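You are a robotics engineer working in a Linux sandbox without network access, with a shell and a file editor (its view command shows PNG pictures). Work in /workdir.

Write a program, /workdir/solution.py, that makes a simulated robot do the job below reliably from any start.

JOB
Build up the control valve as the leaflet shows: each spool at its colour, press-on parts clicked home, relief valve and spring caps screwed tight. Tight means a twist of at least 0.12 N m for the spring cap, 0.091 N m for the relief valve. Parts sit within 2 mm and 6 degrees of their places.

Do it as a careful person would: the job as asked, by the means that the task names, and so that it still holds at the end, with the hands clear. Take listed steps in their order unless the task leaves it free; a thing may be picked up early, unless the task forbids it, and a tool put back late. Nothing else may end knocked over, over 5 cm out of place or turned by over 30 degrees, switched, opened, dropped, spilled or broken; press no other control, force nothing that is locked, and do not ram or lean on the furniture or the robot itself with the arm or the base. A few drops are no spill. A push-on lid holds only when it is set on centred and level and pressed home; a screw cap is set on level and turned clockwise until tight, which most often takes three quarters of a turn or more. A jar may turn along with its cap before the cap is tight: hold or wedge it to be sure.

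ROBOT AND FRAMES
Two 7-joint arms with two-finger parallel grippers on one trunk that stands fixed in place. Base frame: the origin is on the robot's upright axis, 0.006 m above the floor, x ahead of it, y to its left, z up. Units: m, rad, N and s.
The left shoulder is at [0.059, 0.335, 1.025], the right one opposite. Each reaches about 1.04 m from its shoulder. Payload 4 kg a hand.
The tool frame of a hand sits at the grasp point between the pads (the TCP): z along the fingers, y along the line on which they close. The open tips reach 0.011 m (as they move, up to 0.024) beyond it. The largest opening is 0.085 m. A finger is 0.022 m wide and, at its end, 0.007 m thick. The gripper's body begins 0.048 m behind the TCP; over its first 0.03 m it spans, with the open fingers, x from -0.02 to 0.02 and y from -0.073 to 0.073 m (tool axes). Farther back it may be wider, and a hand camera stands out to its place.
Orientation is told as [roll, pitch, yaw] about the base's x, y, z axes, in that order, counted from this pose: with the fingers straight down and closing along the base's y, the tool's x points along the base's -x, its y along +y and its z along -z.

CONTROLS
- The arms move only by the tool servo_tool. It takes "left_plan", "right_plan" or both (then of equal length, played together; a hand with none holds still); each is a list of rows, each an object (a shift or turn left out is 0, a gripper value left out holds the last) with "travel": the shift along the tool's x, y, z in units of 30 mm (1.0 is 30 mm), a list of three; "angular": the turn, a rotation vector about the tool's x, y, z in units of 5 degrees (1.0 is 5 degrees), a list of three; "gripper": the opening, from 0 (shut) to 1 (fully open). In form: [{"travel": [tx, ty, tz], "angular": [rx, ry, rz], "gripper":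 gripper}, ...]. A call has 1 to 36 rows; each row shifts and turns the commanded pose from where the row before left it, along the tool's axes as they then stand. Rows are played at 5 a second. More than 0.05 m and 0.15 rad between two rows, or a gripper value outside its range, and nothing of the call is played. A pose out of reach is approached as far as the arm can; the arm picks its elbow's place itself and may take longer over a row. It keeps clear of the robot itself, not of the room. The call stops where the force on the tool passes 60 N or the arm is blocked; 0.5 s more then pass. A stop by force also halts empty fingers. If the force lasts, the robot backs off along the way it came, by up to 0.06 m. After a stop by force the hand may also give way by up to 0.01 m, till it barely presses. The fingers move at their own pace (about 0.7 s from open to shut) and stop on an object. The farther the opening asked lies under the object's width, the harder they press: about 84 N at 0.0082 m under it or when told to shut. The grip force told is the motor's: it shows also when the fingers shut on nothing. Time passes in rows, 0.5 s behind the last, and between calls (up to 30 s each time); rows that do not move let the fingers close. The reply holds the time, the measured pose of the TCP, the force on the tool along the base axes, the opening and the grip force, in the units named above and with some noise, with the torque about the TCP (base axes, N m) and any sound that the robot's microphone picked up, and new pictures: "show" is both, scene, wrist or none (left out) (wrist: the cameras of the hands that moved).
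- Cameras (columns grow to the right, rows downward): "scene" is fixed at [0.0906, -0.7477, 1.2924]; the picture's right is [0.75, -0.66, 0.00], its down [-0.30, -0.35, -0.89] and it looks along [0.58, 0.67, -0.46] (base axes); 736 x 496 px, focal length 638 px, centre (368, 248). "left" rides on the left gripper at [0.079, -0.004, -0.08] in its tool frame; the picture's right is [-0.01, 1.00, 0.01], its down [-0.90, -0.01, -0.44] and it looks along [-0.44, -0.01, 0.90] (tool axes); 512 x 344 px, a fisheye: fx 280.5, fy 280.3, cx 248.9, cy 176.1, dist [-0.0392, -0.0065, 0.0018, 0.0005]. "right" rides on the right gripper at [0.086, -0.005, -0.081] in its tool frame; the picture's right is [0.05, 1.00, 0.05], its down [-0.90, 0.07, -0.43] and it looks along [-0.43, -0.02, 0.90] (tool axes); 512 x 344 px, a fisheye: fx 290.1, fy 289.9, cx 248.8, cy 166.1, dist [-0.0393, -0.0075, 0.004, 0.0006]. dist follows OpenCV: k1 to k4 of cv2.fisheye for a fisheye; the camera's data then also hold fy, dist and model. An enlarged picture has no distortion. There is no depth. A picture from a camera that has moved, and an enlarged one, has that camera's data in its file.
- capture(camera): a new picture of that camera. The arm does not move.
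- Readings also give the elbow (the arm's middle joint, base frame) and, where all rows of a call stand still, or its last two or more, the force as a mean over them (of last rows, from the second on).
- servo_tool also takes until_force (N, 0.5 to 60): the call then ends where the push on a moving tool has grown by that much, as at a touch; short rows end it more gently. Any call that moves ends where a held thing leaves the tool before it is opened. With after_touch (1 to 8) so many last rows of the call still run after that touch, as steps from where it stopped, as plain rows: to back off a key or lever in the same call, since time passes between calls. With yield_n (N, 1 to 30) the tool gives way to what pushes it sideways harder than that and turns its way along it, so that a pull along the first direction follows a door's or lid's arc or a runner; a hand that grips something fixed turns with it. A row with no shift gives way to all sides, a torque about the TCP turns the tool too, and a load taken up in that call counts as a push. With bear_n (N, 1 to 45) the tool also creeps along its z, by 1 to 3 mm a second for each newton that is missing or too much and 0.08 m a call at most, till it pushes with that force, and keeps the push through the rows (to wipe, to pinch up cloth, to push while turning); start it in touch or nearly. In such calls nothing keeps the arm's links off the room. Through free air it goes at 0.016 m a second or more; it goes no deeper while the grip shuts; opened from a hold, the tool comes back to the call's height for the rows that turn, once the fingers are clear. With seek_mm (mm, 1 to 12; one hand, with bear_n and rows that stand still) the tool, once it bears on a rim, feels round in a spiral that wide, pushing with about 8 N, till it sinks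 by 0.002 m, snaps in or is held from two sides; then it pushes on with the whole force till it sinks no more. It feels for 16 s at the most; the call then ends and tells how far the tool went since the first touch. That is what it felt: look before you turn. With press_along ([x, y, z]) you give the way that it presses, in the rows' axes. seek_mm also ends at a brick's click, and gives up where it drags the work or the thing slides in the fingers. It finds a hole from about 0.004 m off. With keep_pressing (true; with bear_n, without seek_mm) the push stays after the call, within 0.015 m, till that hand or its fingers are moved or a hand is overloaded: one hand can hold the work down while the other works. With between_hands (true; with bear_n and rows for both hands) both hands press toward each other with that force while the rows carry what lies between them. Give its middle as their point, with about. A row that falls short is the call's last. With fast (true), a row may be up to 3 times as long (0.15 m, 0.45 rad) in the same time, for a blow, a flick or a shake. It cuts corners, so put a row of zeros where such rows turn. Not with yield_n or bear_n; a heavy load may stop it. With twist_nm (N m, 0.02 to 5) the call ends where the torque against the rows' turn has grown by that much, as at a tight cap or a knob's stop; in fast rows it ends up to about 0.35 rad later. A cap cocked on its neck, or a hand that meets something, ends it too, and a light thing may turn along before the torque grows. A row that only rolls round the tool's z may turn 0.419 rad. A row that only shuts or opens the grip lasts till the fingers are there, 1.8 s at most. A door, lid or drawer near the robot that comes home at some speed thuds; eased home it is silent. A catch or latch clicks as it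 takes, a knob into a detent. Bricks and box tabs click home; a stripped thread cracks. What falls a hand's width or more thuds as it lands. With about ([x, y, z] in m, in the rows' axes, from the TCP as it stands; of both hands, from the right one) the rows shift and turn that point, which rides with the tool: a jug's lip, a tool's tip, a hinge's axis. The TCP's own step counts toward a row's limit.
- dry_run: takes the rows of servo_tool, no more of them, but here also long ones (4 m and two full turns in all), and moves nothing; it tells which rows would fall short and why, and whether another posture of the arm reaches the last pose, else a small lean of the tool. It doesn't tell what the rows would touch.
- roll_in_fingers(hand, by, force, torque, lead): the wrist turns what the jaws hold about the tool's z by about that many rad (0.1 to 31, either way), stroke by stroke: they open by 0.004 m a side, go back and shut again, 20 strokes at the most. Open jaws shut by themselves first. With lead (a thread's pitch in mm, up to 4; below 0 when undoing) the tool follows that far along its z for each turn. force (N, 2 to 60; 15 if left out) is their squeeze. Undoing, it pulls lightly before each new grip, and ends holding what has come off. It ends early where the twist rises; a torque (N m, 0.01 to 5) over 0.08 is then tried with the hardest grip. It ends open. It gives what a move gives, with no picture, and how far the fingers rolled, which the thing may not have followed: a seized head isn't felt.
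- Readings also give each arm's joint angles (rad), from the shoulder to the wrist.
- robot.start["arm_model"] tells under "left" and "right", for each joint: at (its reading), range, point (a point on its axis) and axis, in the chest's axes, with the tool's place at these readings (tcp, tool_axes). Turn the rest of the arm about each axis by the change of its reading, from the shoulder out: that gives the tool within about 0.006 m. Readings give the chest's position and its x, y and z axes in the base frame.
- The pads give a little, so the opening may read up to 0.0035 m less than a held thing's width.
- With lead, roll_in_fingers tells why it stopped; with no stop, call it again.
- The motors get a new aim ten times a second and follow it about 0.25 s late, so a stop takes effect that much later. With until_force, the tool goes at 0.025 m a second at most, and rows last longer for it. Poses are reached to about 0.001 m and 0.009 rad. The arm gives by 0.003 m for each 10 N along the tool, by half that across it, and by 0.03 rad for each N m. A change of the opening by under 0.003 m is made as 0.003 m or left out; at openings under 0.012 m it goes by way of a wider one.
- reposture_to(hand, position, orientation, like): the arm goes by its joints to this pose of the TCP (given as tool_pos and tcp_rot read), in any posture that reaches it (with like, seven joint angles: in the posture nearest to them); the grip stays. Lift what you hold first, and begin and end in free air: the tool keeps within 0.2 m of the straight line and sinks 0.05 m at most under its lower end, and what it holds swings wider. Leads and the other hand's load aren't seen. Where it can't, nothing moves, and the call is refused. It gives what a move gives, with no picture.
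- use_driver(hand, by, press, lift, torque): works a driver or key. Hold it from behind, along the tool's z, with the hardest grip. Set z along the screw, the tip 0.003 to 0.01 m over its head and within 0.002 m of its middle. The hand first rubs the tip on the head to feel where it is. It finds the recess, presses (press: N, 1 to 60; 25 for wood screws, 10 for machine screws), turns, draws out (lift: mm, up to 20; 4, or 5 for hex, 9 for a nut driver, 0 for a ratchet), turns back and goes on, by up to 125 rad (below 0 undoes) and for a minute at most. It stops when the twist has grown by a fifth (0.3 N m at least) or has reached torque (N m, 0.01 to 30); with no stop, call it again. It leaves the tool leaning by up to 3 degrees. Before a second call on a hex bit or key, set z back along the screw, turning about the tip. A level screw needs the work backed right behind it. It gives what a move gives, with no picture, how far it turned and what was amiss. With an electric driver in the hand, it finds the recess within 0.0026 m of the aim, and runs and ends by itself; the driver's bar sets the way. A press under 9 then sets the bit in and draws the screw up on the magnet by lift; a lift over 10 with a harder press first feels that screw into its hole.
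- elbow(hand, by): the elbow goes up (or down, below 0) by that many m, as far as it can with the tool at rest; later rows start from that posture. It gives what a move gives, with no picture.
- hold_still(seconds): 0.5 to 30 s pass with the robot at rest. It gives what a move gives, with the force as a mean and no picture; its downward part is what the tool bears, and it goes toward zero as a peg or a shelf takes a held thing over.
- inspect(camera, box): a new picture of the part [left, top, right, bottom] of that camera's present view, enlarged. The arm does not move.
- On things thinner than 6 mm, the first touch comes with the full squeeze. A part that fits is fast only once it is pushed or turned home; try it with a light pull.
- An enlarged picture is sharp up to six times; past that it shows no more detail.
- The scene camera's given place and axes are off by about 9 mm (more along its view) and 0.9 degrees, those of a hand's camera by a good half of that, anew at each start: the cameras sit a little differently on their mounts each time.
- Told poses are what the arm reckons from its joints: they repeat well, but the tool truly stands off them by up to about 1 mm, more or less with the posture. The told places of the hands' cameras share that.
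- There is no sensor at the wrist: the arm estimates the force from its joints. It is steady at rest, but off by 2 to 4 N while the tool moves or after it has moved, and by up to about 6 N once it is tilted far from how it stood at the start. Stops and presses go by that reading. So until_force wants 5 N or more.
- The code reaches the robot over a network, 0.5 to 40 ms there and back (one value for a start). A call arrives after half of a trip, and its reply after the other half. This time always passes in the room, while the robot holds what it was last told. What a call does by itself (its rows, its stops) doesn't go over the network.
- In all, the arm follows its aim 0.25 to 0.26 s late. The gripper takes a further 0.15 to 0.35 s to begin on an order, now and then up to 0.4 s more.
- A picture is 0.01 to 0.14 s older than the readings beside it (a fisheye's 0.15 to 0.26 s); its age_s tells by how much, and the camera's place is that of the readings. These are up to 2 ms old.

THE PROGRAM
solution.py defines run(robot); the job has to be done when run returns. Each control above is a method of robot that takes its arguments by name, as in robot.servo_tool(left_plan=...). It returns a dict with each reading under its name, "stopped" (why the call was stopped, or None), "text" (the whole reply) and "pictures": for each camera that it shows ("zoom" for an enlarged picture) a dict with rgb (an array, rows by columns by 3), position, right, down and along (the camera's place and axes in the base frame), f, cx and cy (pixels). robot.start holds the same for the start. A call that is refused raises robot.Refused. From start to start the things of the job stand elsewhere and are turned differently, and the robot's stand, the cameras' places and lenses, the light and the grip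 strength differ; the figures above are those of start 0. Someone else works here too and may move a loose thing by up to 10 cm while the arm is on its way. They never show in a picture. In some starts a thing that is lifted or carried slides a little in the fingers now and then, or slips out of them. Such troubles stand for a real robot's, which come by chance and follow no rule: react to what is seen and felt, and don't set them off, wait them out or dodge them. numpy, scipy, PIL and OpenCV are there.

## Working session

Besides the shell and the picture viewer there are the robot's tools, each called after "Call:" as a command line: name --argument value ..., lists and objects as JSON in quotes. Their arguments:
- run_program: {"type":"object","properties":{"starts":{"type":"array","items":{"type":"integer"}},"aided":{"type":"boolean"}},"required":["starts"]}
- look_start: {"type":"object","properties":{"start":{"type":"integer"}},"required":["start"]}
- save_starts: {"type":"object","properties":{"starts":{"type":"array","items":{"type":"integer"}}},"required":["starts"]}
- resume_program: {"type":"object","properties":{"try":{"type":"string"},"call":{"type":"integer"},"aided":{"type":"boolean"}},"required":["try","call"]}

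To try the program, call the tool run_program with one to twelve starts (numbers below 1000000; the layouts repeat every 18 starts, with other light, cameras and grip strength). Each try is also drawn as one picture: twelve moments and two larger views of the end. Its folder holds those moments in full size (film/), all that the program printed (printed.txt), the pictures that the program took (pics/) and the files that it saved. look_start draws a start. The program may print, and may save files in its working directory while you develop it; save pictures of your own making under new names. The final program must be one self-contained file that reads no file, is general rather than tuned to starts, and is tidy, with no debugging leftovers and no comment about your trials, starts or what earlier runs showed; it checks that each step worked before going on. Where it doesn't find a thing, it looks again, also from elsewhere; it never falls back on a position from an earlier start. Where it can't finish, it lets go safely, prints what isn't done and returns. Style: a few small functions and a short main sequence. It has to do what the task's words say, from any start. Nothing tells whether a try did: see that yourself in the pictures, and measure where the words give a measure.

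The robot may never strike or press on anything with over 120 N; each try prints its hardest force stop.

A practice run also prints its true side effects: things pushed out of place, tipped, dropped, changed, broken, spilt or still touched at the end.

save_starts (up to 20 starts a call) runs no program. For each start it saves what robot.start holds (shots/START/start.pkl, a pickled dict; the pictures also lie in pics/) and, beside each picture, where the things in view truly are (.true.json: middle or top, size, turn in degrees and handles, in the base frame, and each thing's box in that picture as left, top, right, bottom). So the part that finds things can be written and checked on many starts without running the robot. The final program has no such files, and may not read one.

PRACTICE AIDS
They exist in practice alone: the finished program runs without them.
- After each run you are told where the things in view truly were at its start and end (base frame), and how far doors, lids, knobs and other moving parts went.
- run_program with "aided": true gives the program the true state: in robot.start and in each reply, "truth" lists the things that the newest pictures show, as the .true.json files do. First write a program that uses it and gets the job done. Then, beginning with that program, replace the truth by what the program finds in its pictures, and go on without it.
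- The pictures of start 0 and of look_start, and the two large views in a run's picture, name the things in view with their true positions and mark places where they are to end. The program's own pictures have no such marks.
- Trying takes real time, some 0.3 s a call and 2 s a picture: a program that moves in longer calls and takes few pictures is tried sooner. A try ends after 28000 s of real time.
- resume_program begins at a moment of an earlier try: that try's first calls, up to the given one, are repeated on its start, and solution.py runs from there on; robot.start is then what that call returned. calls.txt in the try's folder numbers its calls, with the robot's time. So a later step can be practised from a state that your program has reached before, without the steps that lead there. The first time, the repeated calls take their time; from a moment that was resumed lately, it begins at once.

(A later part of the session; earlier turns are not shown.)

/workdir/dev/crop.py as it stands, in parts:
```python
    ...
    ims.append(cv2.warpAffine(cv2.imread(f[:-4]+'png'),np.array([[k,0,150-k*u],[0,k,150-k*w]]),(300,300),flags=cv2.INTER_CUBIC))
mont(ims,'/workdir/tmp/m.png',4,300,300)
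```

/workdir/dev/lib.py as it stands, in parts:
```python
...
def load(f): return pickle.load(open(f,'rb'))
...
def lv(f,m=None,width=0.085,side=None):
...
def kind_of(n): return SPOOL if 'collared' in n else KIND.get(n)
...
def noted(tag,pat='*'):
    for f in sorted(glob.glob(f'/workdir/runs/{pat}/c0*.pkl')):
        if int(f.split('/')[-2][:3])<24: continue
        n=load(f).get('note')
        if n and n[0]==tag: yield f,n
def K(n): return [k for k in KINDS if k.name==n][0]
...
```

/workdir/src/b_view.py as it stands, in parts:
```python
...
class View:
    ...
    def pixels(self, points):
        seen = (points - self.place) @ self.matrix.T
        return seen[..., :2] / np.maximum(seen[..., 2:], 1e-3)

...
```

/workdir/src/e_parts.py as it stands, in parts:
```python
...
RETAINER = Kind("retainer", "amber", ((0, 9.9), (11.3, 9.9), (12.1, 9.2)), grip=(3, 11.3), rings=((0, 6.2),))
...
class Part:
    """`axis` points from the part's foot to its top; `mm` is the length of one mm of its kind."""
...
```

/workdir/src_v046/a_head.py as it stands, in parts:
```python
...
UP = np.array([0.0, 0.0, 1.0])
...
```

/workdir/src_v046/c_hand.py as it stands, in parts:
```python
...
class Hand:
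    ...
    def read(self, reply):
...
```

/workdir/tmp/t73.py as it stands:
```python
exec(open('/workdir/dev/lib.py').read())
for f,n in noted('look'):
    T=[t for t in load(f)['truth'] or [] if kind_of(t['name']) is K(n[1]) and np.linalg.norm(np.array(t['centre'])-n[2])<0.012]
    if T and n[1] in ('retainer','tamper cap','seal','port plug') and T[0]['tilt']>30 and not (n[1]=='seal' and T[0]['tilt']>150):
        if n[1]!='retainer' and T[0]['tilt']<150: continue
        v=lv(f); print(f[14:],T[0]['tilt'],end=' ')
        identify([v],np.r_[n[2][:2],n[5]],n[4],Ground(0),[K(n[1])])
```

```bash
cd /workdir && cat src/i_look.py src/f_bench.py; cat dev/lib.py dev/recheck.py
```

```text
# ---------------------------------------------------------------- looking round

def overlook(hand, x, y):
    """A wide picture of the bench from high above this point."""
    eye = np.array([x, y, 1.19])
    angles = tilted(hand.easy_yaw(eye), 0.3)
    hand.go(eye - attitude(angles) @ hand.camera_place, angles, width=OPEN)
    return hand.picture(eye - 0.45 * UP, 0.3)


def find_body(hand):
    for x, y in ((0.6, 0), (0.62, -0.12), (0.55, 0.08), (0.7, -0.05), (0.48, -0.05), (0.55, -0.25)):
        body = spot_body([overlook(hand, x, y)])
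        if body:
            return body
    raise Trouble("the valve body does not show")


def calibrate(hand, body):
    """Measures the body and the camera's mount from five sides and by a touch; returns the marks' colours."""
    middle, views = body.at([-20, 29, 0]), []
    for spin, aside, height in ((2.2, 0, 0.08), (1.1, -0.08, 0.18), (0, 0, 0.08), (-1.1, 0.08, 0.18), (-2.2, 0, 0.12)):
        yaw = hand.easy_yaw(middle) - hand.sign * spin
        hand.go(middle + 0.04 * heading(yaw) + aside * heading(yaw - hand.sign * np.pi / 2) + height * UP, tilted(yaw))
        views.append(hand.picture(middle, 0.13))
    for doubt in (15, 6, 3):
        body, hand.mount = adjust(views, body, doubt)
    spot = min(body.at([[-30, 29, 0], [-28, 126, 0]]), key=lambda spot: np.linalg.norm(spot - hand.shoulder))
    hand.go(spot + 0.09 * UP, tilted(body.yaw - hand.sign * np.pi / 2), width=0)
    hand.go(spot + 0.045 * UP)
    touched, top = hand.lower(spot), hand.place[2] - tip_length(0)
    hand.go(spot + 0.2 * UP, width=OPEN)
    if not touched:
        raise Trouble("the valve body is not where it seemed to be")
    hand.body, hand.mount = adjust(views, body, 3, top)
    patches = hand.body.at(MARKS[:, None] + 4 * CIRCLE - [7, 0, 0])
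    hues = hsv(np.median([view.colours(patches) for view in views], (0, 2)))[0]
    return [("red", "yellow", "blue")[rank] for rank in np.argsort(np.argsort((hues + 60) % 360))]


def measure_valve(hands):
    """The body as both hands find it, and the colours of its marks."""
    for attempt in reversed(range(3)):
        try:
            body = find_body(hands[0])
            for hand in hands:
                colours = calibrate(hand, body)
                hand.go(*hand.parking)
                body = hand.body
            log('colours', colours)  #DBG
            other = hands[0].body
            return Body((body.origin + other.origin) / 2, (body.yaw + other.yaw) / 2, (body.mm + other.mm) / 2), colours
        except Trouble:
            log('TROUBLE in calibration', sys.exc_info()[1])  #DBG
            for hand in hands:
                hand.go(np.r_[hand.place[:2], 1.06], width=OPEN)
                hand.go(*hand.parking)
            if not attempt:
                raise


# ---------------------------------------------------------------- the bench

MAP_X, MAP_Y = np.arange(0.1, 1.15, CELL), np.arange(-0.75, 0.75, CELL)
RACK = np.array([(-100, 100), (-22, 22), (0, 69)])
SLOTS = np.outer([-1.5, -0.5, 0.5, 1.5], [49.85, 0, 0])


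def cells(points):
    return (points[..., :2] - [MAP_X[0], MAP_Y[0]]) / CELL


class Ground:
    """A map of heights."""

    def __init__(self, heights, solids=()):
        tops = np.zeros((len(MAP_X), len(MAP_Y)), np.float32)
        for solid in sorted(solids, key=lambda solid: solid[:, 2].max()):
            cv2.fillConvexPoly(tops, cv2.convexHull(np.int32(cells(solid)[:, ::-1] * 16)), solid[:, 2].max(), shift=4)
        self.heights = np.maximum(tops, np.float32(heights))

    def under(self, points):
        i, j = np.moveaxis(np.int64(cells(points) + 0.5), -1, 0)
        return self.heights[i.clip(0, len(MAP_X) - 1), j.clip(0, len(MAP_Y) - 1)]

    def clearance(self, points):
        return np.min(points[..., 2] - self.under(points))

    def widened(self, margin):
        size = 2 * round(margin / CELL) + 1
        return Ground(cv2.dilate(self.heights, cv2.getStructuringElement(cv2.MORPH_ELLIPSE, (size, size))))

    def hides(self, points, eye):
        rays = points + (eye - points) * np.linspace(0.005, 0.5, 30)[:, None, None]
        return np.any(rays[..., 2] < self.under(rays) - 0.002, 0)


def share(views, tint, z, solids=()):
    """For each cell of the map at that height: in what share of the pictures it has this tint; NaN if in none."""
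    grid, seen, tinted = level_grid(MAP_X, MAP_Y, z), 0, 0
    for view in views:
        free = view.free & ~ndimage.binary_dilation(view.cover(solids), iterations=2)
        state = view.within(free * (1 + np.uint8(view.tints[tint])), grid)
        seen, tinted = seen + (state > 0), tinted + (state > 1)
    return tinted / np.where(seen, seen, np.nan)


def find_rack(light, table, mm):
    """The rack, by its top in a map of what is light."""
    fits = []
    for yaw in np.radians(np.arange(0, 180, 2)):
        outline = Body(np.zeros(3), yaw, mm).at(corners(RACK))[:, 1::-1] / CELL + 70
        inside = np.float32(filled((141, 141), [outline]))
        rim = cv2.dilate(inside, None, iterations=4) - inside
        inside -= cv2.erode(inside, None, iterations=5)
        _, score, _, (j, i) = cv2.minMaxLoc(cv2.filter2D(light, -1, inside / inside.sum() - 1.2 * rim / rim.sum()))
        fits.append((score, yaw, MAP_X[i], MAP_Y[j]))
    score, yaw, x, y = max(fits)
    log('rack', np.array([score, yaw, x, y]))  #DBG
    if score < 0.25:
        raise Trouble("the rack does not show")
    return Body(np.array([x, y, table]), yaw, mm)


def racked(views, slot, mm, ground):
    """The spool or relief valve that stands in this slot, or None."""
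    spool, as_spool = fit_edges(views, Part(SPOOL, slot + 70.2 * mm * UP, UP, mm), ground)
    valve, as_valve = fit_edges(views, Part(RELIEF, slot + 74 * mm * UP, UP, mm), ground)
    spool.colour = paint_at(views, np.vstack([spool.ring(97.8, 8.5), spool.ring(95, 9.5)]))
    log('slot', spool.colour, round(as_spool, 2), round(as_valve, 2), (spool.middle - slot)[:2], (valve.middle - slot)[:2])  #DBG
    likeness, part = (as_spool, spool) if spool.colour and as_spool > as_valve else (as_valve, valve)
    return replace(part, likeness=0.3 + likeness) if likeness > 0.31 else None


def hull(mask):
    return filled(mask.shape, [np.argwhere(mask)[:, ::-1]])


def furniture(covered):
    """Heights of the large things: the leaflet leans back from its foot, the others stand upright."""
    heights = np.zeros(covered.shape)
    for _, mask in blobs(covered, 250, np.inf):
        mask = hull(mask)
        depth = ndimage.maximum_filter1d(np.cumsum(mask, 0), 41, axis=1) * CELL
        heights = np.maximum(heights, mask * (np.minimum(2.3 * depth, 0.27) if mask.sum() > 4000 else 0.27))
    return heights


def matches(seats, parts):
    """For each seat, the likeliest part that suits it and is not yet taken, or None."""
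    found = []
    for seat in seats:
        suited = [part for part in parts if seat.suits(part) and part not in found]
        found.append(max(suited, key=lambda part: part.likeness, default=None))
    return found


class Bench:
    """What is known of the bench: the fixed things, the loose parts and the parts already fitted."""

    def __init__(self, body):
        self.body, self.mm = body, body.mm
        self.table = body.origin[2] - 105 * body.mm
        self.loose, self.fitted = [], []

    def chart(self, views, seats):
        """Maps it all anew from pictures taken from high above, looking for the parts for these seats."""
        wood = [mask for _, mask in blobs(share(views, "wood", self.table) > 0.5, 500, np.inf)]
        if not wood:
            raise Trouble("the bench top does not show")
        self.top = ndimage.binary_erosion(hull(max(wood, key=np.sum)), iterations=2)
        light = np.nan_to_num(share(views, "light", self.table + RACK[2, 1] * self.mm), nan=1)
        rack = find_rack(np.float32(np.where(self.top, light, 1)), self.table, self.mm)
        self.blocks = self.body.solids() + [rack.at(corners(RACK))]
        self.fixed = Ground(self.table, self.blocks)
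        self.loose = list(filter(None, (racked(views, slot, self.mm, self.fixed) for slot in rack.at(SLOTS))))
        for limit in (0.25, 0.45, 0.7):
            self.search(views, seats, self.covered(views, limit), self.table)
        fitted = [solid for part in self.fitted for solid in part.solids()]
        for kind, z in itertools.product(self.missing(seats), np.unique(self.fixed.heights)[1:]):
            tinted = ndimage.binary_opening(share(views, kind.tint, z + 0.005, fitted) > 0.7)
            self.search(views, seats, tinted & (self.fixed.heights == z), z)
        self.scenery = Ground(self.table + furniture(self.covered(views, 0.25)), self.blocks)

    def missing(self, seats):
        return {seat.kind for seat, part in zip(seats, matches(seats, self.loose)) if not part}

    def search(self, views, seats, mask, z):
        """Looks for the missing parts in the patches of this map, resting at that height."""
        kinds = self.missing(seats)
        for (j, i), _ in blobs(mask, 20, 2000):
            part = identify(views, np.array([MAP_X[round(i)], MAP_Y[round(j)], z]), self.mm, self.fixed, kinds)
            if part and all(np.linalg.norm(part.middle - other.middle) > 0.012 for other in self.loose + self.fitted):
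                self.loose.append(part)
        self.loose = list(filter(None, matches(seats, self.loose)))

    def covered(self, views, limit):
        """Where something not yet known covers the bench top."""
        known = self.blocks + [solid for part in self.loose + self.fitted for solid in part.solids()]
        mask = self.top & (share(views, "wood", self.table + 0.005, known) < limit)
        mask = ndimage.binary_opening(ndimage.binary_fill_holes(ndimage.binary_closing(mask)), iterations=2)
        for _, large in blobs(mask, 4000, np.inf):
            mask |= np.maximum.accumulate(large)
        return mask

    def ground(self, without=()):
        """The heights of everything but these parts."""
        parts = [part for part in self.loose + self.fitted if part not in without]
        return Ground(self.scenery.heights, [solid for part in parts for solid in part.solids()])

    def rise(self, part):
        """How far the part has to be lifted to be free of the rack or body that it stands in."""
        return max(0.015, self.fixed.under(part.middle) - part.along(0)[2] + 0.02)

    def free_spots(self, without):
        """The roomiest spot in each of several parts of the bench top."""
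        room = ndimage.distance_transform_edt(self.top & (self.ground(without).heights < self.table + 0.002)) * CELL
        grid = level_grid(MAP_X, MAP_Y, self.table)
        for x, y in ((0.46, -0.08), (0.46, 0.08), (0.55, -0.25), (0.55, 0.25), (0.66, -0.42), (0.66, 0.42)):
            merit = np.minimum(room, 0.1) - 3 * np.linalg.norm(grid - [x, y, self.table], axis=-1) ** 2 - (room < 0.04)
            yield grid.reshape(-1, 3)[np.argmax(merit)]


import glob,pickle,sys,os,json,time
sys.path.insert(0,'/workdir/dev')
from mont import mont
exec(compile(''.join(open(f).read() for f in sorted(glob.glob('/workdir/src/*.py'))),'sol','exec'))
np.set_printoptions(precision=4, suppress=True, linewidth=200)
def load(f): return pickle.load(open(f,'rb'))
def told_mount(start,side):
    S=load(f'/workdir/shots/{start}/start.pkl'); c=S['pictures'][side]; A=Rotation.from_euler('xyz',S[side+'_tcp_rot']).as_matrix()@DOWN
    return (np.array(c['position'])-S[side+'_tool_pos'])@A, np.array([c[w] for w in ('right','down','along')])@A
def lv(f,m=None,width=0.085,side=None):
    p=load(f)
    if p['rgb'] is None: p['rgb']=cv2.imread(f[:-3]+'png')[...,::-1].copy()
    side=p.get('side',side)
    if 'place' not in p:
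        cp,ca=told_mount(int(f.split('_start')[1].split('/')[0]),side)
        p['axes']=np.array([p[w] for w in ('right','down','along')]).T@ca; p['place']=np.array(p['position'])-p['axes']@cp; p['width']=width
    if m is None: m=p.get('mount',np.zeros(6))
    if isinstance(m,dict): m=m[side]
    v=View(p,m,[p['place']+corners(b)@p['axes'].T for b in finger_boxes(max(p['width']-0.002,0))]); v.side=side; v.truth=p.get('truth'); v.file=f; v.tcp=p['place']; v.axes=p['axes']; v.width=p['width']
    return v
KIND={'port plug':PLUG,'relief valve':RELIEF,'tamper cap':TAMPER,'spool seal':SEAL,'centring spring':SPRING,'spring retainer':RETAINER,'spring cap':CAP}
def kind_of(n): return SPOOL if 'collared' in n else KIND.get(n)
def overlay(v,part,size=380,text='',pad=1.25):
    pts=part.outline(v.place)[0]; px=v.pixels(pts); c=(px.max(0)+px.min(0))/2; r=max((px.max(0)-px.min(0)).max()/2*pad,8); k=size/2/r
    M=np.array([[k,0,size/2-k*c[0]],[0,k,size/2-k*c[1]]])
    im=cv2.warpAffine(v.rgb[...,::-1].copy(),M,(size,size),flags=cv2.INTER_CUBIC)
    m=cv2.warpAffine(np.uint8(v.free),M,(size,size),borderValue=1); im[cv2.morphologyEx(m,cv2.MORPH_GRADIENT,np.ones((2,2),np.uint8))>0]=(0,255,0)
    for p,s in zip(px,v.shows(pts)):
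        q=M@[*p,1]; cv2.circle(im,(int(q[0]*16),int(q[1]*16)),16,(255,0,255) if s else (0,255,255),-1,cv2.LINE_AA,4)
    for i,t in enumerate(text.split('\n')): cv2.putText(im,t,(3,13+14*i),0,0.42,(255,255,0),1)
    return im
def old_survey(st):
    if st in (0,4):
        d=f'/workdir/runs/011_start{st}/'; cal=load(d+'cal.pkl'); M={s:cal[s][3] for s in cal}
        return [lv(f,M) for f in sorted(glob.glob(d+'c0*.pkl'))[:8]]
    d=glob.glob(f'/workdir/runs/00[67]_start{st}/')[0]
    return [lv(d+f'v{i}.pkl',side='right' if load(d+f'v{i}.pkl')['position'][1]<0 else 'left') for i in range(8)]
def survey_data(d):
    cal=load(d+'/cal.pkl'); M={s:cal[s][3] for s in cal}
    views=[lv(f'{d}/c{n:04d}.pkl',M) for s in cal for n in cal[s][4]]
    body=Body(*[(cal['left'][i]+cal['right'][i])/2 for i in range(3)])
    T={}
    for f in glob.glob(d+'/c0*.pkl'):
        for t in load(f)['truth'] or []:
            if kind_of(t['name']): T[tuple(t['centre'])]=t
    parts=[]
    for t in T.values():
        p=Part(kind_of(t['name']),np.array(t['centre']),UP if t['tilt']<30 else -UP if t['tilt']>150 else heading(np.radians(t['yaw'])),body.mm); p.name=t['name']
        if all(np.linalg.norm(p.middle-q.middle)>0.005 for q in parts): parts.append(p)
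    return views,body,parts
def surveys(): return [d[:-8] for d in sorted(glob.glob('/workdir/runs/02[1-2]_start*/cal.pkl'))+['/workdir/runs/020_start6/cal.pkl']]
class FakeRobot:
    def __init__(s,st=0): s.start=load(f'/workdir/shots/{st}/start.pkl')
    def capture(s,camera): return s.start
def fake_hands():
    H=[Hand(FakeRobot(),s) for s in ('right','left')]
    for h in H: h.aim=h.pose(*h.parking)
    return H
def load_bench(d):
    D=load(d+'/bench.pkl'); B=Bench(Body(*D['body'])); B.top=D['top']; B.blocks=D['blocks']; B.fixed=Ground(B.table,B.blocks); B.scenery=Ground(D['scenery'])
    B.loose=[Part([k for k in KINDS if k.name==n][0],m,a,B.mm,c) for n,m,a,c in D['loose']]; return B
def run_data(d,k=0):
    """survey k of a full run"""
    D=load(f'{d}/bench{k}.pkl'); fs=[f for f in sorted(glob.glob(d+'/c0*.pkl')) if (load(f).get('note') or [0])[0]=='survey' and load(f)['note'][1]==k]
    body=Body(*D['body']); T={}
    for f in fs:
        for t in load(f)['truth'] or []:
            if kind_of(t['name']): T[tuple(t['centre'])]=t
    parts=[]
    for t in T.values():
        p=Part(kind_of(t['name']),np.array(t['centre']),UP if t['tilt']<30 else -UP if t['tilt']>150 else heading(np.radians(t['yaw'])),body.mm); p.name=t['name']
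        if all(np.linalg.norm(p.middle-q.middle)>0.005 for q in parts): parts.append(p)
    return [lv(f) for f in fs],body,parts,D
def noted(tag,pat='*'):
    for f in sorted(glob.glob(f'/workdir/runs/{pat}/c0*.pkl')):
        if int(f.split('/')[-2][:3])<24: continue
        n=load(f).get('note')
        if n and n[0]==tag: yield f,n
def K(n): return [k for k in KINDS if k.name==n][0]
def run_bench(d,k=0):
    D=load(f'{d}/bench{k}.pkl'); B=Bench(Body(*D['body'])); B.top=D['top']; B.blocks=D['blocks']; B.fixed=Ground(B.table,B.blocks); B.scenery=Ground(D['scenery'])
    B.loose=[Part(K(n),m,a,B.mm,c) for n,m,a,c in D['loose']]; S=leaflet(['red','yellow','blue']); n=len(S)-D['left']
    B.fitted=[s.part(B.body,s.home) for s in S[:n]]; return B,S[n:]
def height_pic(B):
    im=cv2.applyColorMap(np.uint8(255*np.sqrt((B.ground().heights-B.table).clip(0,0.27)/0.27)),cv2.COLORMAP_JET); im[~B.top]//=2; return im[::-1,::-1]
# recheck.py [glob] : reruns chart() offline on every saved survey and compares with truth / the saved result
exec(open('/workdir/dev/lib.py').read())
import multiprocessing,io,contextlib,collections
cv2.setNumThreads(1)
def one(f):
    d=os.path.dirname(f); k=int(f.split('bench')[-1][:-4])
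    try: views,body,parts,D=run_data(d,k)
    except Exception as e: return None
    if len(views)<8: return None
    B,S=run_bench(d,k); old=B.loose; S=S[D.get('seated',0):]
    cols=[p.colour for p in old if p.kind is SPOOL]; cols+=[c for c in ('red','yellow','blue') if c not in cols]
    for s,c in zip([s for s in S if s.kind is SPOOL],cols): s.colour=c
    with contextlib.redirect_stdout(io.StringIO()): B.chart(views,S)
    notes=[f'MISSING {s}' for s,p in zip(S,matches(S,B.loose)) if not p]
    for p in B.loose:
        same=[q for q in (parts+old) if q.kind is p.kind and np.linalg.norm(p.middle-q.middle)<0.007]
        if not same: notes.append(f'NEW {p.kind.name} {p.middle.round(3)} {p.likeness:.2f}')
        elif abs(same[0].axis[2]-p.axis[2])>0.6 and not (p.kind in (SEAL,SPRING) and abs(same[0].axis[2])==abs(p.axis[2])): notes.append(f'POSE {p.kind.name} {p.middle.round(3)}')
    return f[14:],notes,[(p.kind.name,abs(p.axis[2])>0.5,p.likeness) for p in B.loose],len(S)-len(old)
if __name__=='__main__':
    F=sorted(glob.glob('/workdir/runs/'+(sys.argv[1] if len(sys.argv)>1 else '0[3-9]*')+'/bench[0-9]*.pkl'))
    with multiprocessing.Pool(2) as P: R=list(filter(None,P.map(one,F,1)))
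    print(len(R),'surveys')
    for f,n,_,m in R:
        if n or m: print(f,'was missing',m,n)
    G=collections.defaultdict(list)
    for r in R:
        for k,u,l in r[2]: G[k,bool(u)].append(l)
    for k,v in sorted(G.items()): print(k,len(v),np.sort(v)[:4].round(2))
```

```bash
cd /workdir && timeout 550 python3 tmp/t73.py 2>&1 | tail -70 | cut -c1-170
```

```text
058_start1064/c0068.pkl 84 identify [ 0.582 -0.304] 1 | retainer 0 0.64 | retainer 0 0.60 | retainer 1 0.53
058_start1064/c0082.pkl 180 identify [ 0.66 -0.42] 1 | retainer 1 0.72 | retainer -1 0.67 | retainer 0 0.49
058_start1064/c0085.pkl 180 identify [ 0.66 -0.42] 1 | retainer 1 0.66 | retainer -1 0.65 | retainer 0 0.47
058_start1064/c0088.pkl 180 identify [ 0.66 -0.42] 1 | retainer -1 0.65 | retainer 1 0.64 | retainer 0 0.46
058_start1064/c0105.pkl 90 identify [0.444 0.08 ] 1 | retainer 0 0.64 | retainer 0 0.63 | retainer 1 0.58
058_start1064/c0108.pkl 90 identify [0.444 0.08 ] 1 | retainer 0 0.70 | retainer 1 0.60 | retainer 0 0.59
058_start1064/c0113.pkl 90 identify [0.444 0.08 ] 1 | retainer 0 0.64 | retainer 0 0.62 | retainer 1 0.54
058_start1064/c0129.pkl 84 identify [0.444 0.298] 1 | retainer 0 0.60 | retainer 0 0.57 | retainer 1 0.53
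058_start1064/c0134.pkl 84 identify [0.444 0.298] 1 | retainer 0 0.61 | retainer 0 0.56 | retainer 1 0.53
058_start1064/c0137.pkl 84 identify [0.444 0.298] 1 | retainer 0 0.58 | retainer 0 0.55 | retainer 1 0.52
058_start1074/c0068.pkl 84 identify [ 0.558 -0.262] 1 | retainer 0 0.61 | retainer 0 0.56 | retainer 1 0.51
058_start1074/c0083.pkl 180 identify [ 0.674 -0.34 ] 1 | retainer -1 0.63 | retainer 1 0.63 | retainer 0 0.50
058_start1074/c0086.pkl 180 identify [ 0.674 -0.34 ] 1 | retainer 1 0.66 | retainer -1 0.64 | retainer 0 0.52
058_start1074/c0089.pkl 180 identify [ 0.674 -0.34 ] 1 | retainer -1 0.59 | retainer 1 0.58 | retainer 0 0.43
058_start1074/c0104.pkl 90 identify [ 0.558 -0.262] 1 | retainer 0 0.65 | retainer 0 0.64 | retainer 1 0.54
058_start1074/c0107.pkl 90 identify [ 0.558 -0.262] 1 | retainer 0 0.66 | retainer 0 0.55 | retainer 1 0.53
058_start1074/c0110.pkl 90 identify [ 0.558 -0.262] 1 | retainer 0 0.64 | retainer 0 0.63 | retainer 1 0.58
058_start1074/c0127.pkl 90 identify [0.47 0.13] 1 | retainer 0 0.64 | retainer 0 0.62 | retainer 1 0.56
058_start1074/c0130.pkl 90 identify [0.47 0.13] 1 | retainer 0 0.64 | retainer 0 0.64 | retainer 1 0.57
058_start1074/c0133.pkl 90 identify [0.47 0.13] 1 | retainer 0 0.65 | retainer 0 0.64 | retainer 1 0.57
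058_start1074/c0165.pkl 180 identify [ 0.76  -0.392] 1 | tamper cap -1 0.80 | tamper cap 1 0.68 | tamper cap 0 0.50
058_start1074/c0168.pkl 180 identify [ 0.76  -0.392] 1 | tamper cap -1 0.81 | tamper cap 1 0.68 | tamper cap 0 0.55
058_start1074/c0171.pkl 180 identify [ 0.76  -0.392] 1 | tamper cap -1 0.81 | tamper cap 1 0.66 | tamper cap 0 0.56
058_start1097/c0068.pkl 84 identify [0.43  0.024] 1 | retainer 0 0.64 | retainer 0 0.60 | retainer 1 0.52
058_start1097/c0084.pkl 90 identify [0.388 0.122] 1 | retainer 0 0.70 | retainer 0 0.59 | retainer 1 0.59
058_start1097/c0087.pkl 90 identify [0.388 0.122] 1 | retainer 0 0.66 | retainer 0 0.57 | retainer 1 0.54
058_start1097/c0092.pkl 90 identify [0.388 0.122] 1 | retainer 0 0.64 | retainer 0 0.63 | retainer 1 0.58
058_start1097/c0130.pkl 180 identify [0.634 0.316] 1 | tamper cap -1 0.80 | tamper cap 1 0.69 | tamper cap 0 0.58
058_start1097/c0134.pkl 180 identify [0.634 0.316] 1 | tamper cap -1 0.79 | tamper cap 1 0.73 | tamper cap 0 0.62
058_start1097/c0137.pkl 180 identify [0.634 0.316] 1 | tamper cap -1 0.79 | tamper cap 1 0.66 | tamper cap 0 0.49
058_start1107/c0069.pkl 84 identify [ 0.516 -0.316] 1 | retainer 0 0.63 | retainer 0 0.59 | retainer 1 0.59
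058_start1107/c0084.pkl 180 identify [ 0.696 -0.42 ] 1 | retainer 1 0.69 | retainer -1 0.63 | retainer 0 0.46
058_start1107/c0087.pkl 180 identify [ 0.696 -0.42 ] 1 | retainer 1 0.68 | retainer -1 0.63 | retainer 0 0.44
058_start1107/c0090.pkl 180 identify [ 0.696 -0.42 ] 1 | retainer 1 0.66 | retainer -1 0.62 | retainer 0 0.47
058_start1107/c0106.pkl 84 identify [0.544 0.358] 1 | retainer 0 0.55 | retainer 1 0.54 | retainer -1 0.52
058_start1107/c0109.pkl 84 identify [0.544 0.358] 1 | retainer 0 0.62 | retainer 0 0.61 | retainer 1 0.58
058_start1107/c0112.pkl 84 identify [0.544 0.358] 1 | retainer 0 0.63 | retainer 0 0.60 | retainer 1 0.58
058_start1107/c0128.pkl 84 identify [ 0.638 -0.514] 1 | retainer 0 0.64 | retainer 0 0.60 | retainer 1 0.60
058_start1107/c0131.pkl 84 identify [ 0.638 -0.514] 1 | retainer 0 0.61 | retainer 0 0.57 | retainer 1 0.54
058_start1107/c0134.pkl 84 identify [ 0.638 -0.514] 1 | retainer 0 0.65 | retainer 0 0.61 | retainer 1 0.60
058_start1109/c0068.pkl 90 identify [0.66 0.47] 1 | retainer 0 0.74 | retainer 0 0.62 | retainer 1 0.56
058_start142/c0069.pkl 90 identify [0.574 0.234] 1 | retainer 0 0.72 | retainer 0 0.58 | retainer 1 0.56
058_start142/c0083.pkl 180 identify [0.66 0.42] 1 | retainer -1 0.77 | retainer 1 0.77 | retainer 0 0.55
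058_start142/c0086.pkl 180 identify [0.66 0.42] 1 | retainer 1 0.77 | retainer -1 0.76 | retainer 0 0.52
058_start142/c0089.pkl 180 identify [0.66 0.42] 1 | retainer -1 0.74 | retainer 1 0.74 | retainer 0 0.55
058_start142/c0105.pkl 84 identify [ 0.498 -0.096] 1 | retainer 0 0.65 | retainer 0 0.58 | retainer 1 0.55
058_start142/c0110.pkl 84 identify [ 0.498 -0.096] 1 | retainer 0 0.64 | retainer 0 0.62 | retainer 1 0.52
058_start142/c0113.pkl 84 identify [ 0.498 -0.096] 1 | retainer 0 0.66 | retainer 0 0.60 | retainer 1 0.55
058_start142/c0130.pkl 84 identify [ 0.48  -0.302] 1 | retainer 0 0.62 | retainer 0 0.55 | retainer -1 0.53
058_start142/c0133.pkl 84 identify [ 0.48  -0.302] 1 | retainer 0 0.65 | retainer 0 0.59 | retainer 1 0.59
058_start142/c0137.pkl 84 identify [ 0.48  -0.302] 1 | retainer 0 0.66 | retainer 0 0.65 | retainer 1 0.58
058_start142/c0174.pkl 180 identify [0.55  0.218] 1 | tamper cap -1 0.83 | tamper cap 1 0.71 | tamper cap 0 0.60
058_start142/c0179.pkl 180 identify [0.55  0.218] 1 | tamper cap -1 0.84 | tamper cap 1 0.72 | tamper cap 0 0.52
058_start142/c0184.pkl 180 identify [0.55  0.218] 1 | tamper cap -1 0.79 | tamper cap 1 0.68 | tamper cap 0 0.48
```

```bash
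cd /workdir && cat src/b_view.py && cat > tmp/t74.py <<'EOF'
exec(open('/workdir/dev/lib.py').read())
ims=[];cnt={}
for f,n in noted('look'):
    if n[1]!='retainer': continue
    T=[t for t in load(f)['truth'] or [] if kind_of(t['name']) is K(n[1]) and np.linalg.norm(np.array(t['centre'])-n[2])<0.012]
    if not T: continue
    c=round(T[0]['tilt']/90); key=(c,f.split('/')[-2]); cnt[key]=cnt.get(key,0)+1
    if cnt[key]>(1,2,2)[c] or sum(k[0]==c for k in cnt)>8: continue
    v=lv(f); p=Part(RETAINER,np.array(T[0]['centre']),UP,n[4])
    px=v.pixels(p.middle); r=np.linalg.norm(v.pixels(p.middle+[0.017,0,0])-px); size=220;k=size/2/r
    im=cv2.warpAffine(v.rgb[...,::-1].copy(),np.array([[k,0,size/2-k*px[0]],[0,k,size/2-k*px[1]]]),(size,size),flags=cv2.INTER_CUBIC)
    cv2.putText(im,f'{f[14:-4]} {T[0]["tilt"]}',(2,12),0,0.38,(255,255,0),1); ims.append((c,im))
ims=[i for c,i in sorted(ims,key=lambda a:a[0])]
while len(ims)%7: ims.append(ims[0]*0)
cv2.imwrite('/workdir/tmp/m.png',np.vstack([np.hstack(ims[i:i+7]) for i in range(0,len(ims),7)]))
EOF
python3 tmp/t74.py
```

```text
# ---------------------------------------------------------------- pictures

class View:
    """An enlarged picture of a hand camera; `mount` corrects the camera's told place."""

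    def __init__(self, picture, mount, fingers):
        self.rgb = picture["rgb"]
        self.told_place = np.array(picture["position"])
        self.told_axes = np.array([picture["right"], picture["down"], picture["along"]])
        self.lens = np.array([[picture["f"], 0, picture["cx"] - 0.5],
                              [0, picture["f"], picture["cy"] - 0.5], [0, 0, 1]])
        self.slopes = {}
        self.correct(mount)
        self.free = ~self.cover(fingers)

    def correct(self, mount):
        self.place = self.told_place + mount[:3] @ self.told_axes
        self.matrix = self.lens @ Rotation.from_rotvec(mount[3:]).as_matrix() @ self.told_axes
        return self

    def pixels(self, points):
        seen = (points - self.place) @ self.matrix.T
        return seen[..., :2] / np.maximum(seen[..., 2:], 1e-3)

    def cover(self, solids):
        """The pixels that convex solids, each given by its corners, fill."""
        return filled(self.rgb.shape[:2], [self.pixels(solid) for solid in solids])

    def within(self, mask, points):
        u, v = np.moveaxis(np.int64(np.floor(self.pixels(points) + 1.5)), -1, 0)
        return np.pad(mask, 1)[np.clip(v, 0, mask.shape[0] + 1), np.clip(u, 0, mask.shape[1] + 1)]

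    def shows(self, points):
        return self.within(self.free, points)

    def colours(self, points):
        at = self.pixels(points).astype(np.float32)
        flat = at.reshape(-1, at.shape[-2], 2)
        found = cv2.remap(self.rgb.astype(np.float32), flat, None, cv2.INTER_LINEAR, borderMode=cv2.BORDER_REPLICATE)
        return found.reshape(at.shape[:-1] + (3,))

    def scale(self, point):
        """Pixels to the metre at that point."""
        return self.lens[0, 0] / ((point - self.place) @ self.matrix[2])

    def tints(self):
        """Masks of the bare wood and of the ways in which things stand out from it."""
        red, green, blue = cv2.split(np.log(cv2.GaussianBlur(np.float32(self.rgb), (0, 0), 1) + 8))
        hue, saturation, value = hsv(self.rgb)
        brown = self.free & (hue > 4) & (hue < 66) & (saturation > 0.2) & (saturation < 0.88) & (abs(value - 120) < 95)
        redder, yellower, lighter = (shade - np.median(shade[brown] if brown.any() else shade)
                                     for shade in (red - green, green - blue, green))
        glare = (value > 235) & (redder + lighter > 0.2)
        wood = (np.hypot(redder, yellower) < 0.16) & (lighter < 0.5) & ~glare
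        grey = ~wood & (redder + yellower < -0.2) & (redder > -0.45)
        glow = redder + lighter / 4
        rough = cv2.morphologyEx(green, cv2.MORPH_GRADIENT, np.ones((5, 5))) > 0.2
        return {"wood": wood, "green": redder < -0.42, "grey": grey,
                "orange": ~wood & (glow > 0.26) | glare & (redder > 0),
                "amber": ~wood & (glow < 0.34) & ((redder + yellower > -0.2) | (value > 250)),
                "pale": grey & (lighter > 0), "wiry": grey & (lighter < 0.1) & rough, "light": lighter > 0.35}

    def detail(self, points):
        """The contrast of fine lines at each point."""
        sigma = max(0.7, 0.00025 * self.scale(points[0]))
        smooth = cv2.GaussianBlur(np.log(np.float32(self.rgb).mean(-1) + 30), (0, 0), sigma)
        bend = cv2.Laplacian(smooth, -1, scale=sigma ** 2)
        return abs(cv2.remap(bend, np.float32(self.pixels(points))[None], None, cv2.INTER_LINEAR)[0])

    def edges(self, points, runs, blur):
        """How clearly, from 0 to 1, an edge passes each point in the direction given."""
        if not points.size:
            return np.zeros(points.shape[:-1])
        sigma = 2 ** round(np.log2(max(1.0, blur * self.scale(points[0, 0]))))
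        if sigma not in self.slopes:
            smooth = cv2.GaussianBlur(np.log(np.float32(self.rgb) + 30), (0, 0), sigma)
            self.slopes[sigma] = [cv2.Sobel(smooth, -1, dx, 1 - dx, scale=sigma / 8) for dx in (1, 0)]
        at = self.pixels(points)
        run = self.pixels(points + 1e-4 * runs) - at
        run /= np.linalg.norm(run, axis=-1, keepdims=True) + 1e-9
        du, dv = (cv2.remap(slope, np.float32(at), None, cv2.INTER_LINEAR) for slope in self.slopes[sigma])
        across = np.linalg.norm(du * run[..., 1:] - dv * run[..., :1], axis=-1)
        along = np.linalg.norm(du * run[..., :1] + dv * run[..., 1:], axis=-1)
        return across / (across + 2 * along + 0.1)


def filled(shape, outlines):
    """A mask with the convex hull of each outline, given as (column, row) pairs, filled in."""
    mask = np.zeros(shape, np.uint8)
    for outline in outlines:
        cv2.fillConvexPoly(mask, cv2.convexHull(np.int32(np.clip(outline, -1e4, 1e4) * 16)), 1, shift=4)
    return mask > 0


def hsv(rgb):
    """Hue in degrees, saturation 0 to 1 and value 0 to 255."""
    flat = cv2.cvtColor(np.float32(rgb).reshape(-1, 1, 3), cv2.COLOR_RGB2HSV)
    return np.moveaxis(flat.reshape(np.shape(rgb)), -1, 0)


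def paints(rgb):
    """Masks of the three colours that tell the spools apart."""
    hue, saturation, value = hsv(rgb)
    vivid = (saturation > 0.4) & (value > 60)
    return {"red": vivid & ((hue > 315) | (hue < 28)), "yellow": vivid & (hue > 28) & (hue < 75),
            "blue": vivid & (hue > 183) & (hue < 255)}


def blobs(mask, least, most):
    """Middle and mask of each patch whose area lies between the bounds."""
    count, labels, stats, middles = cv2.connectedComponentsWithStats(np.uint8(mask))
    return [(middles[i], labels == i) for i in range(1, count) if least < stats[i, 4] < most]


def level_grid(xs, ys, z):
    return np.stack(np.broadcast_arrays(xs[:, None], ys[None, :], z), -1)
```

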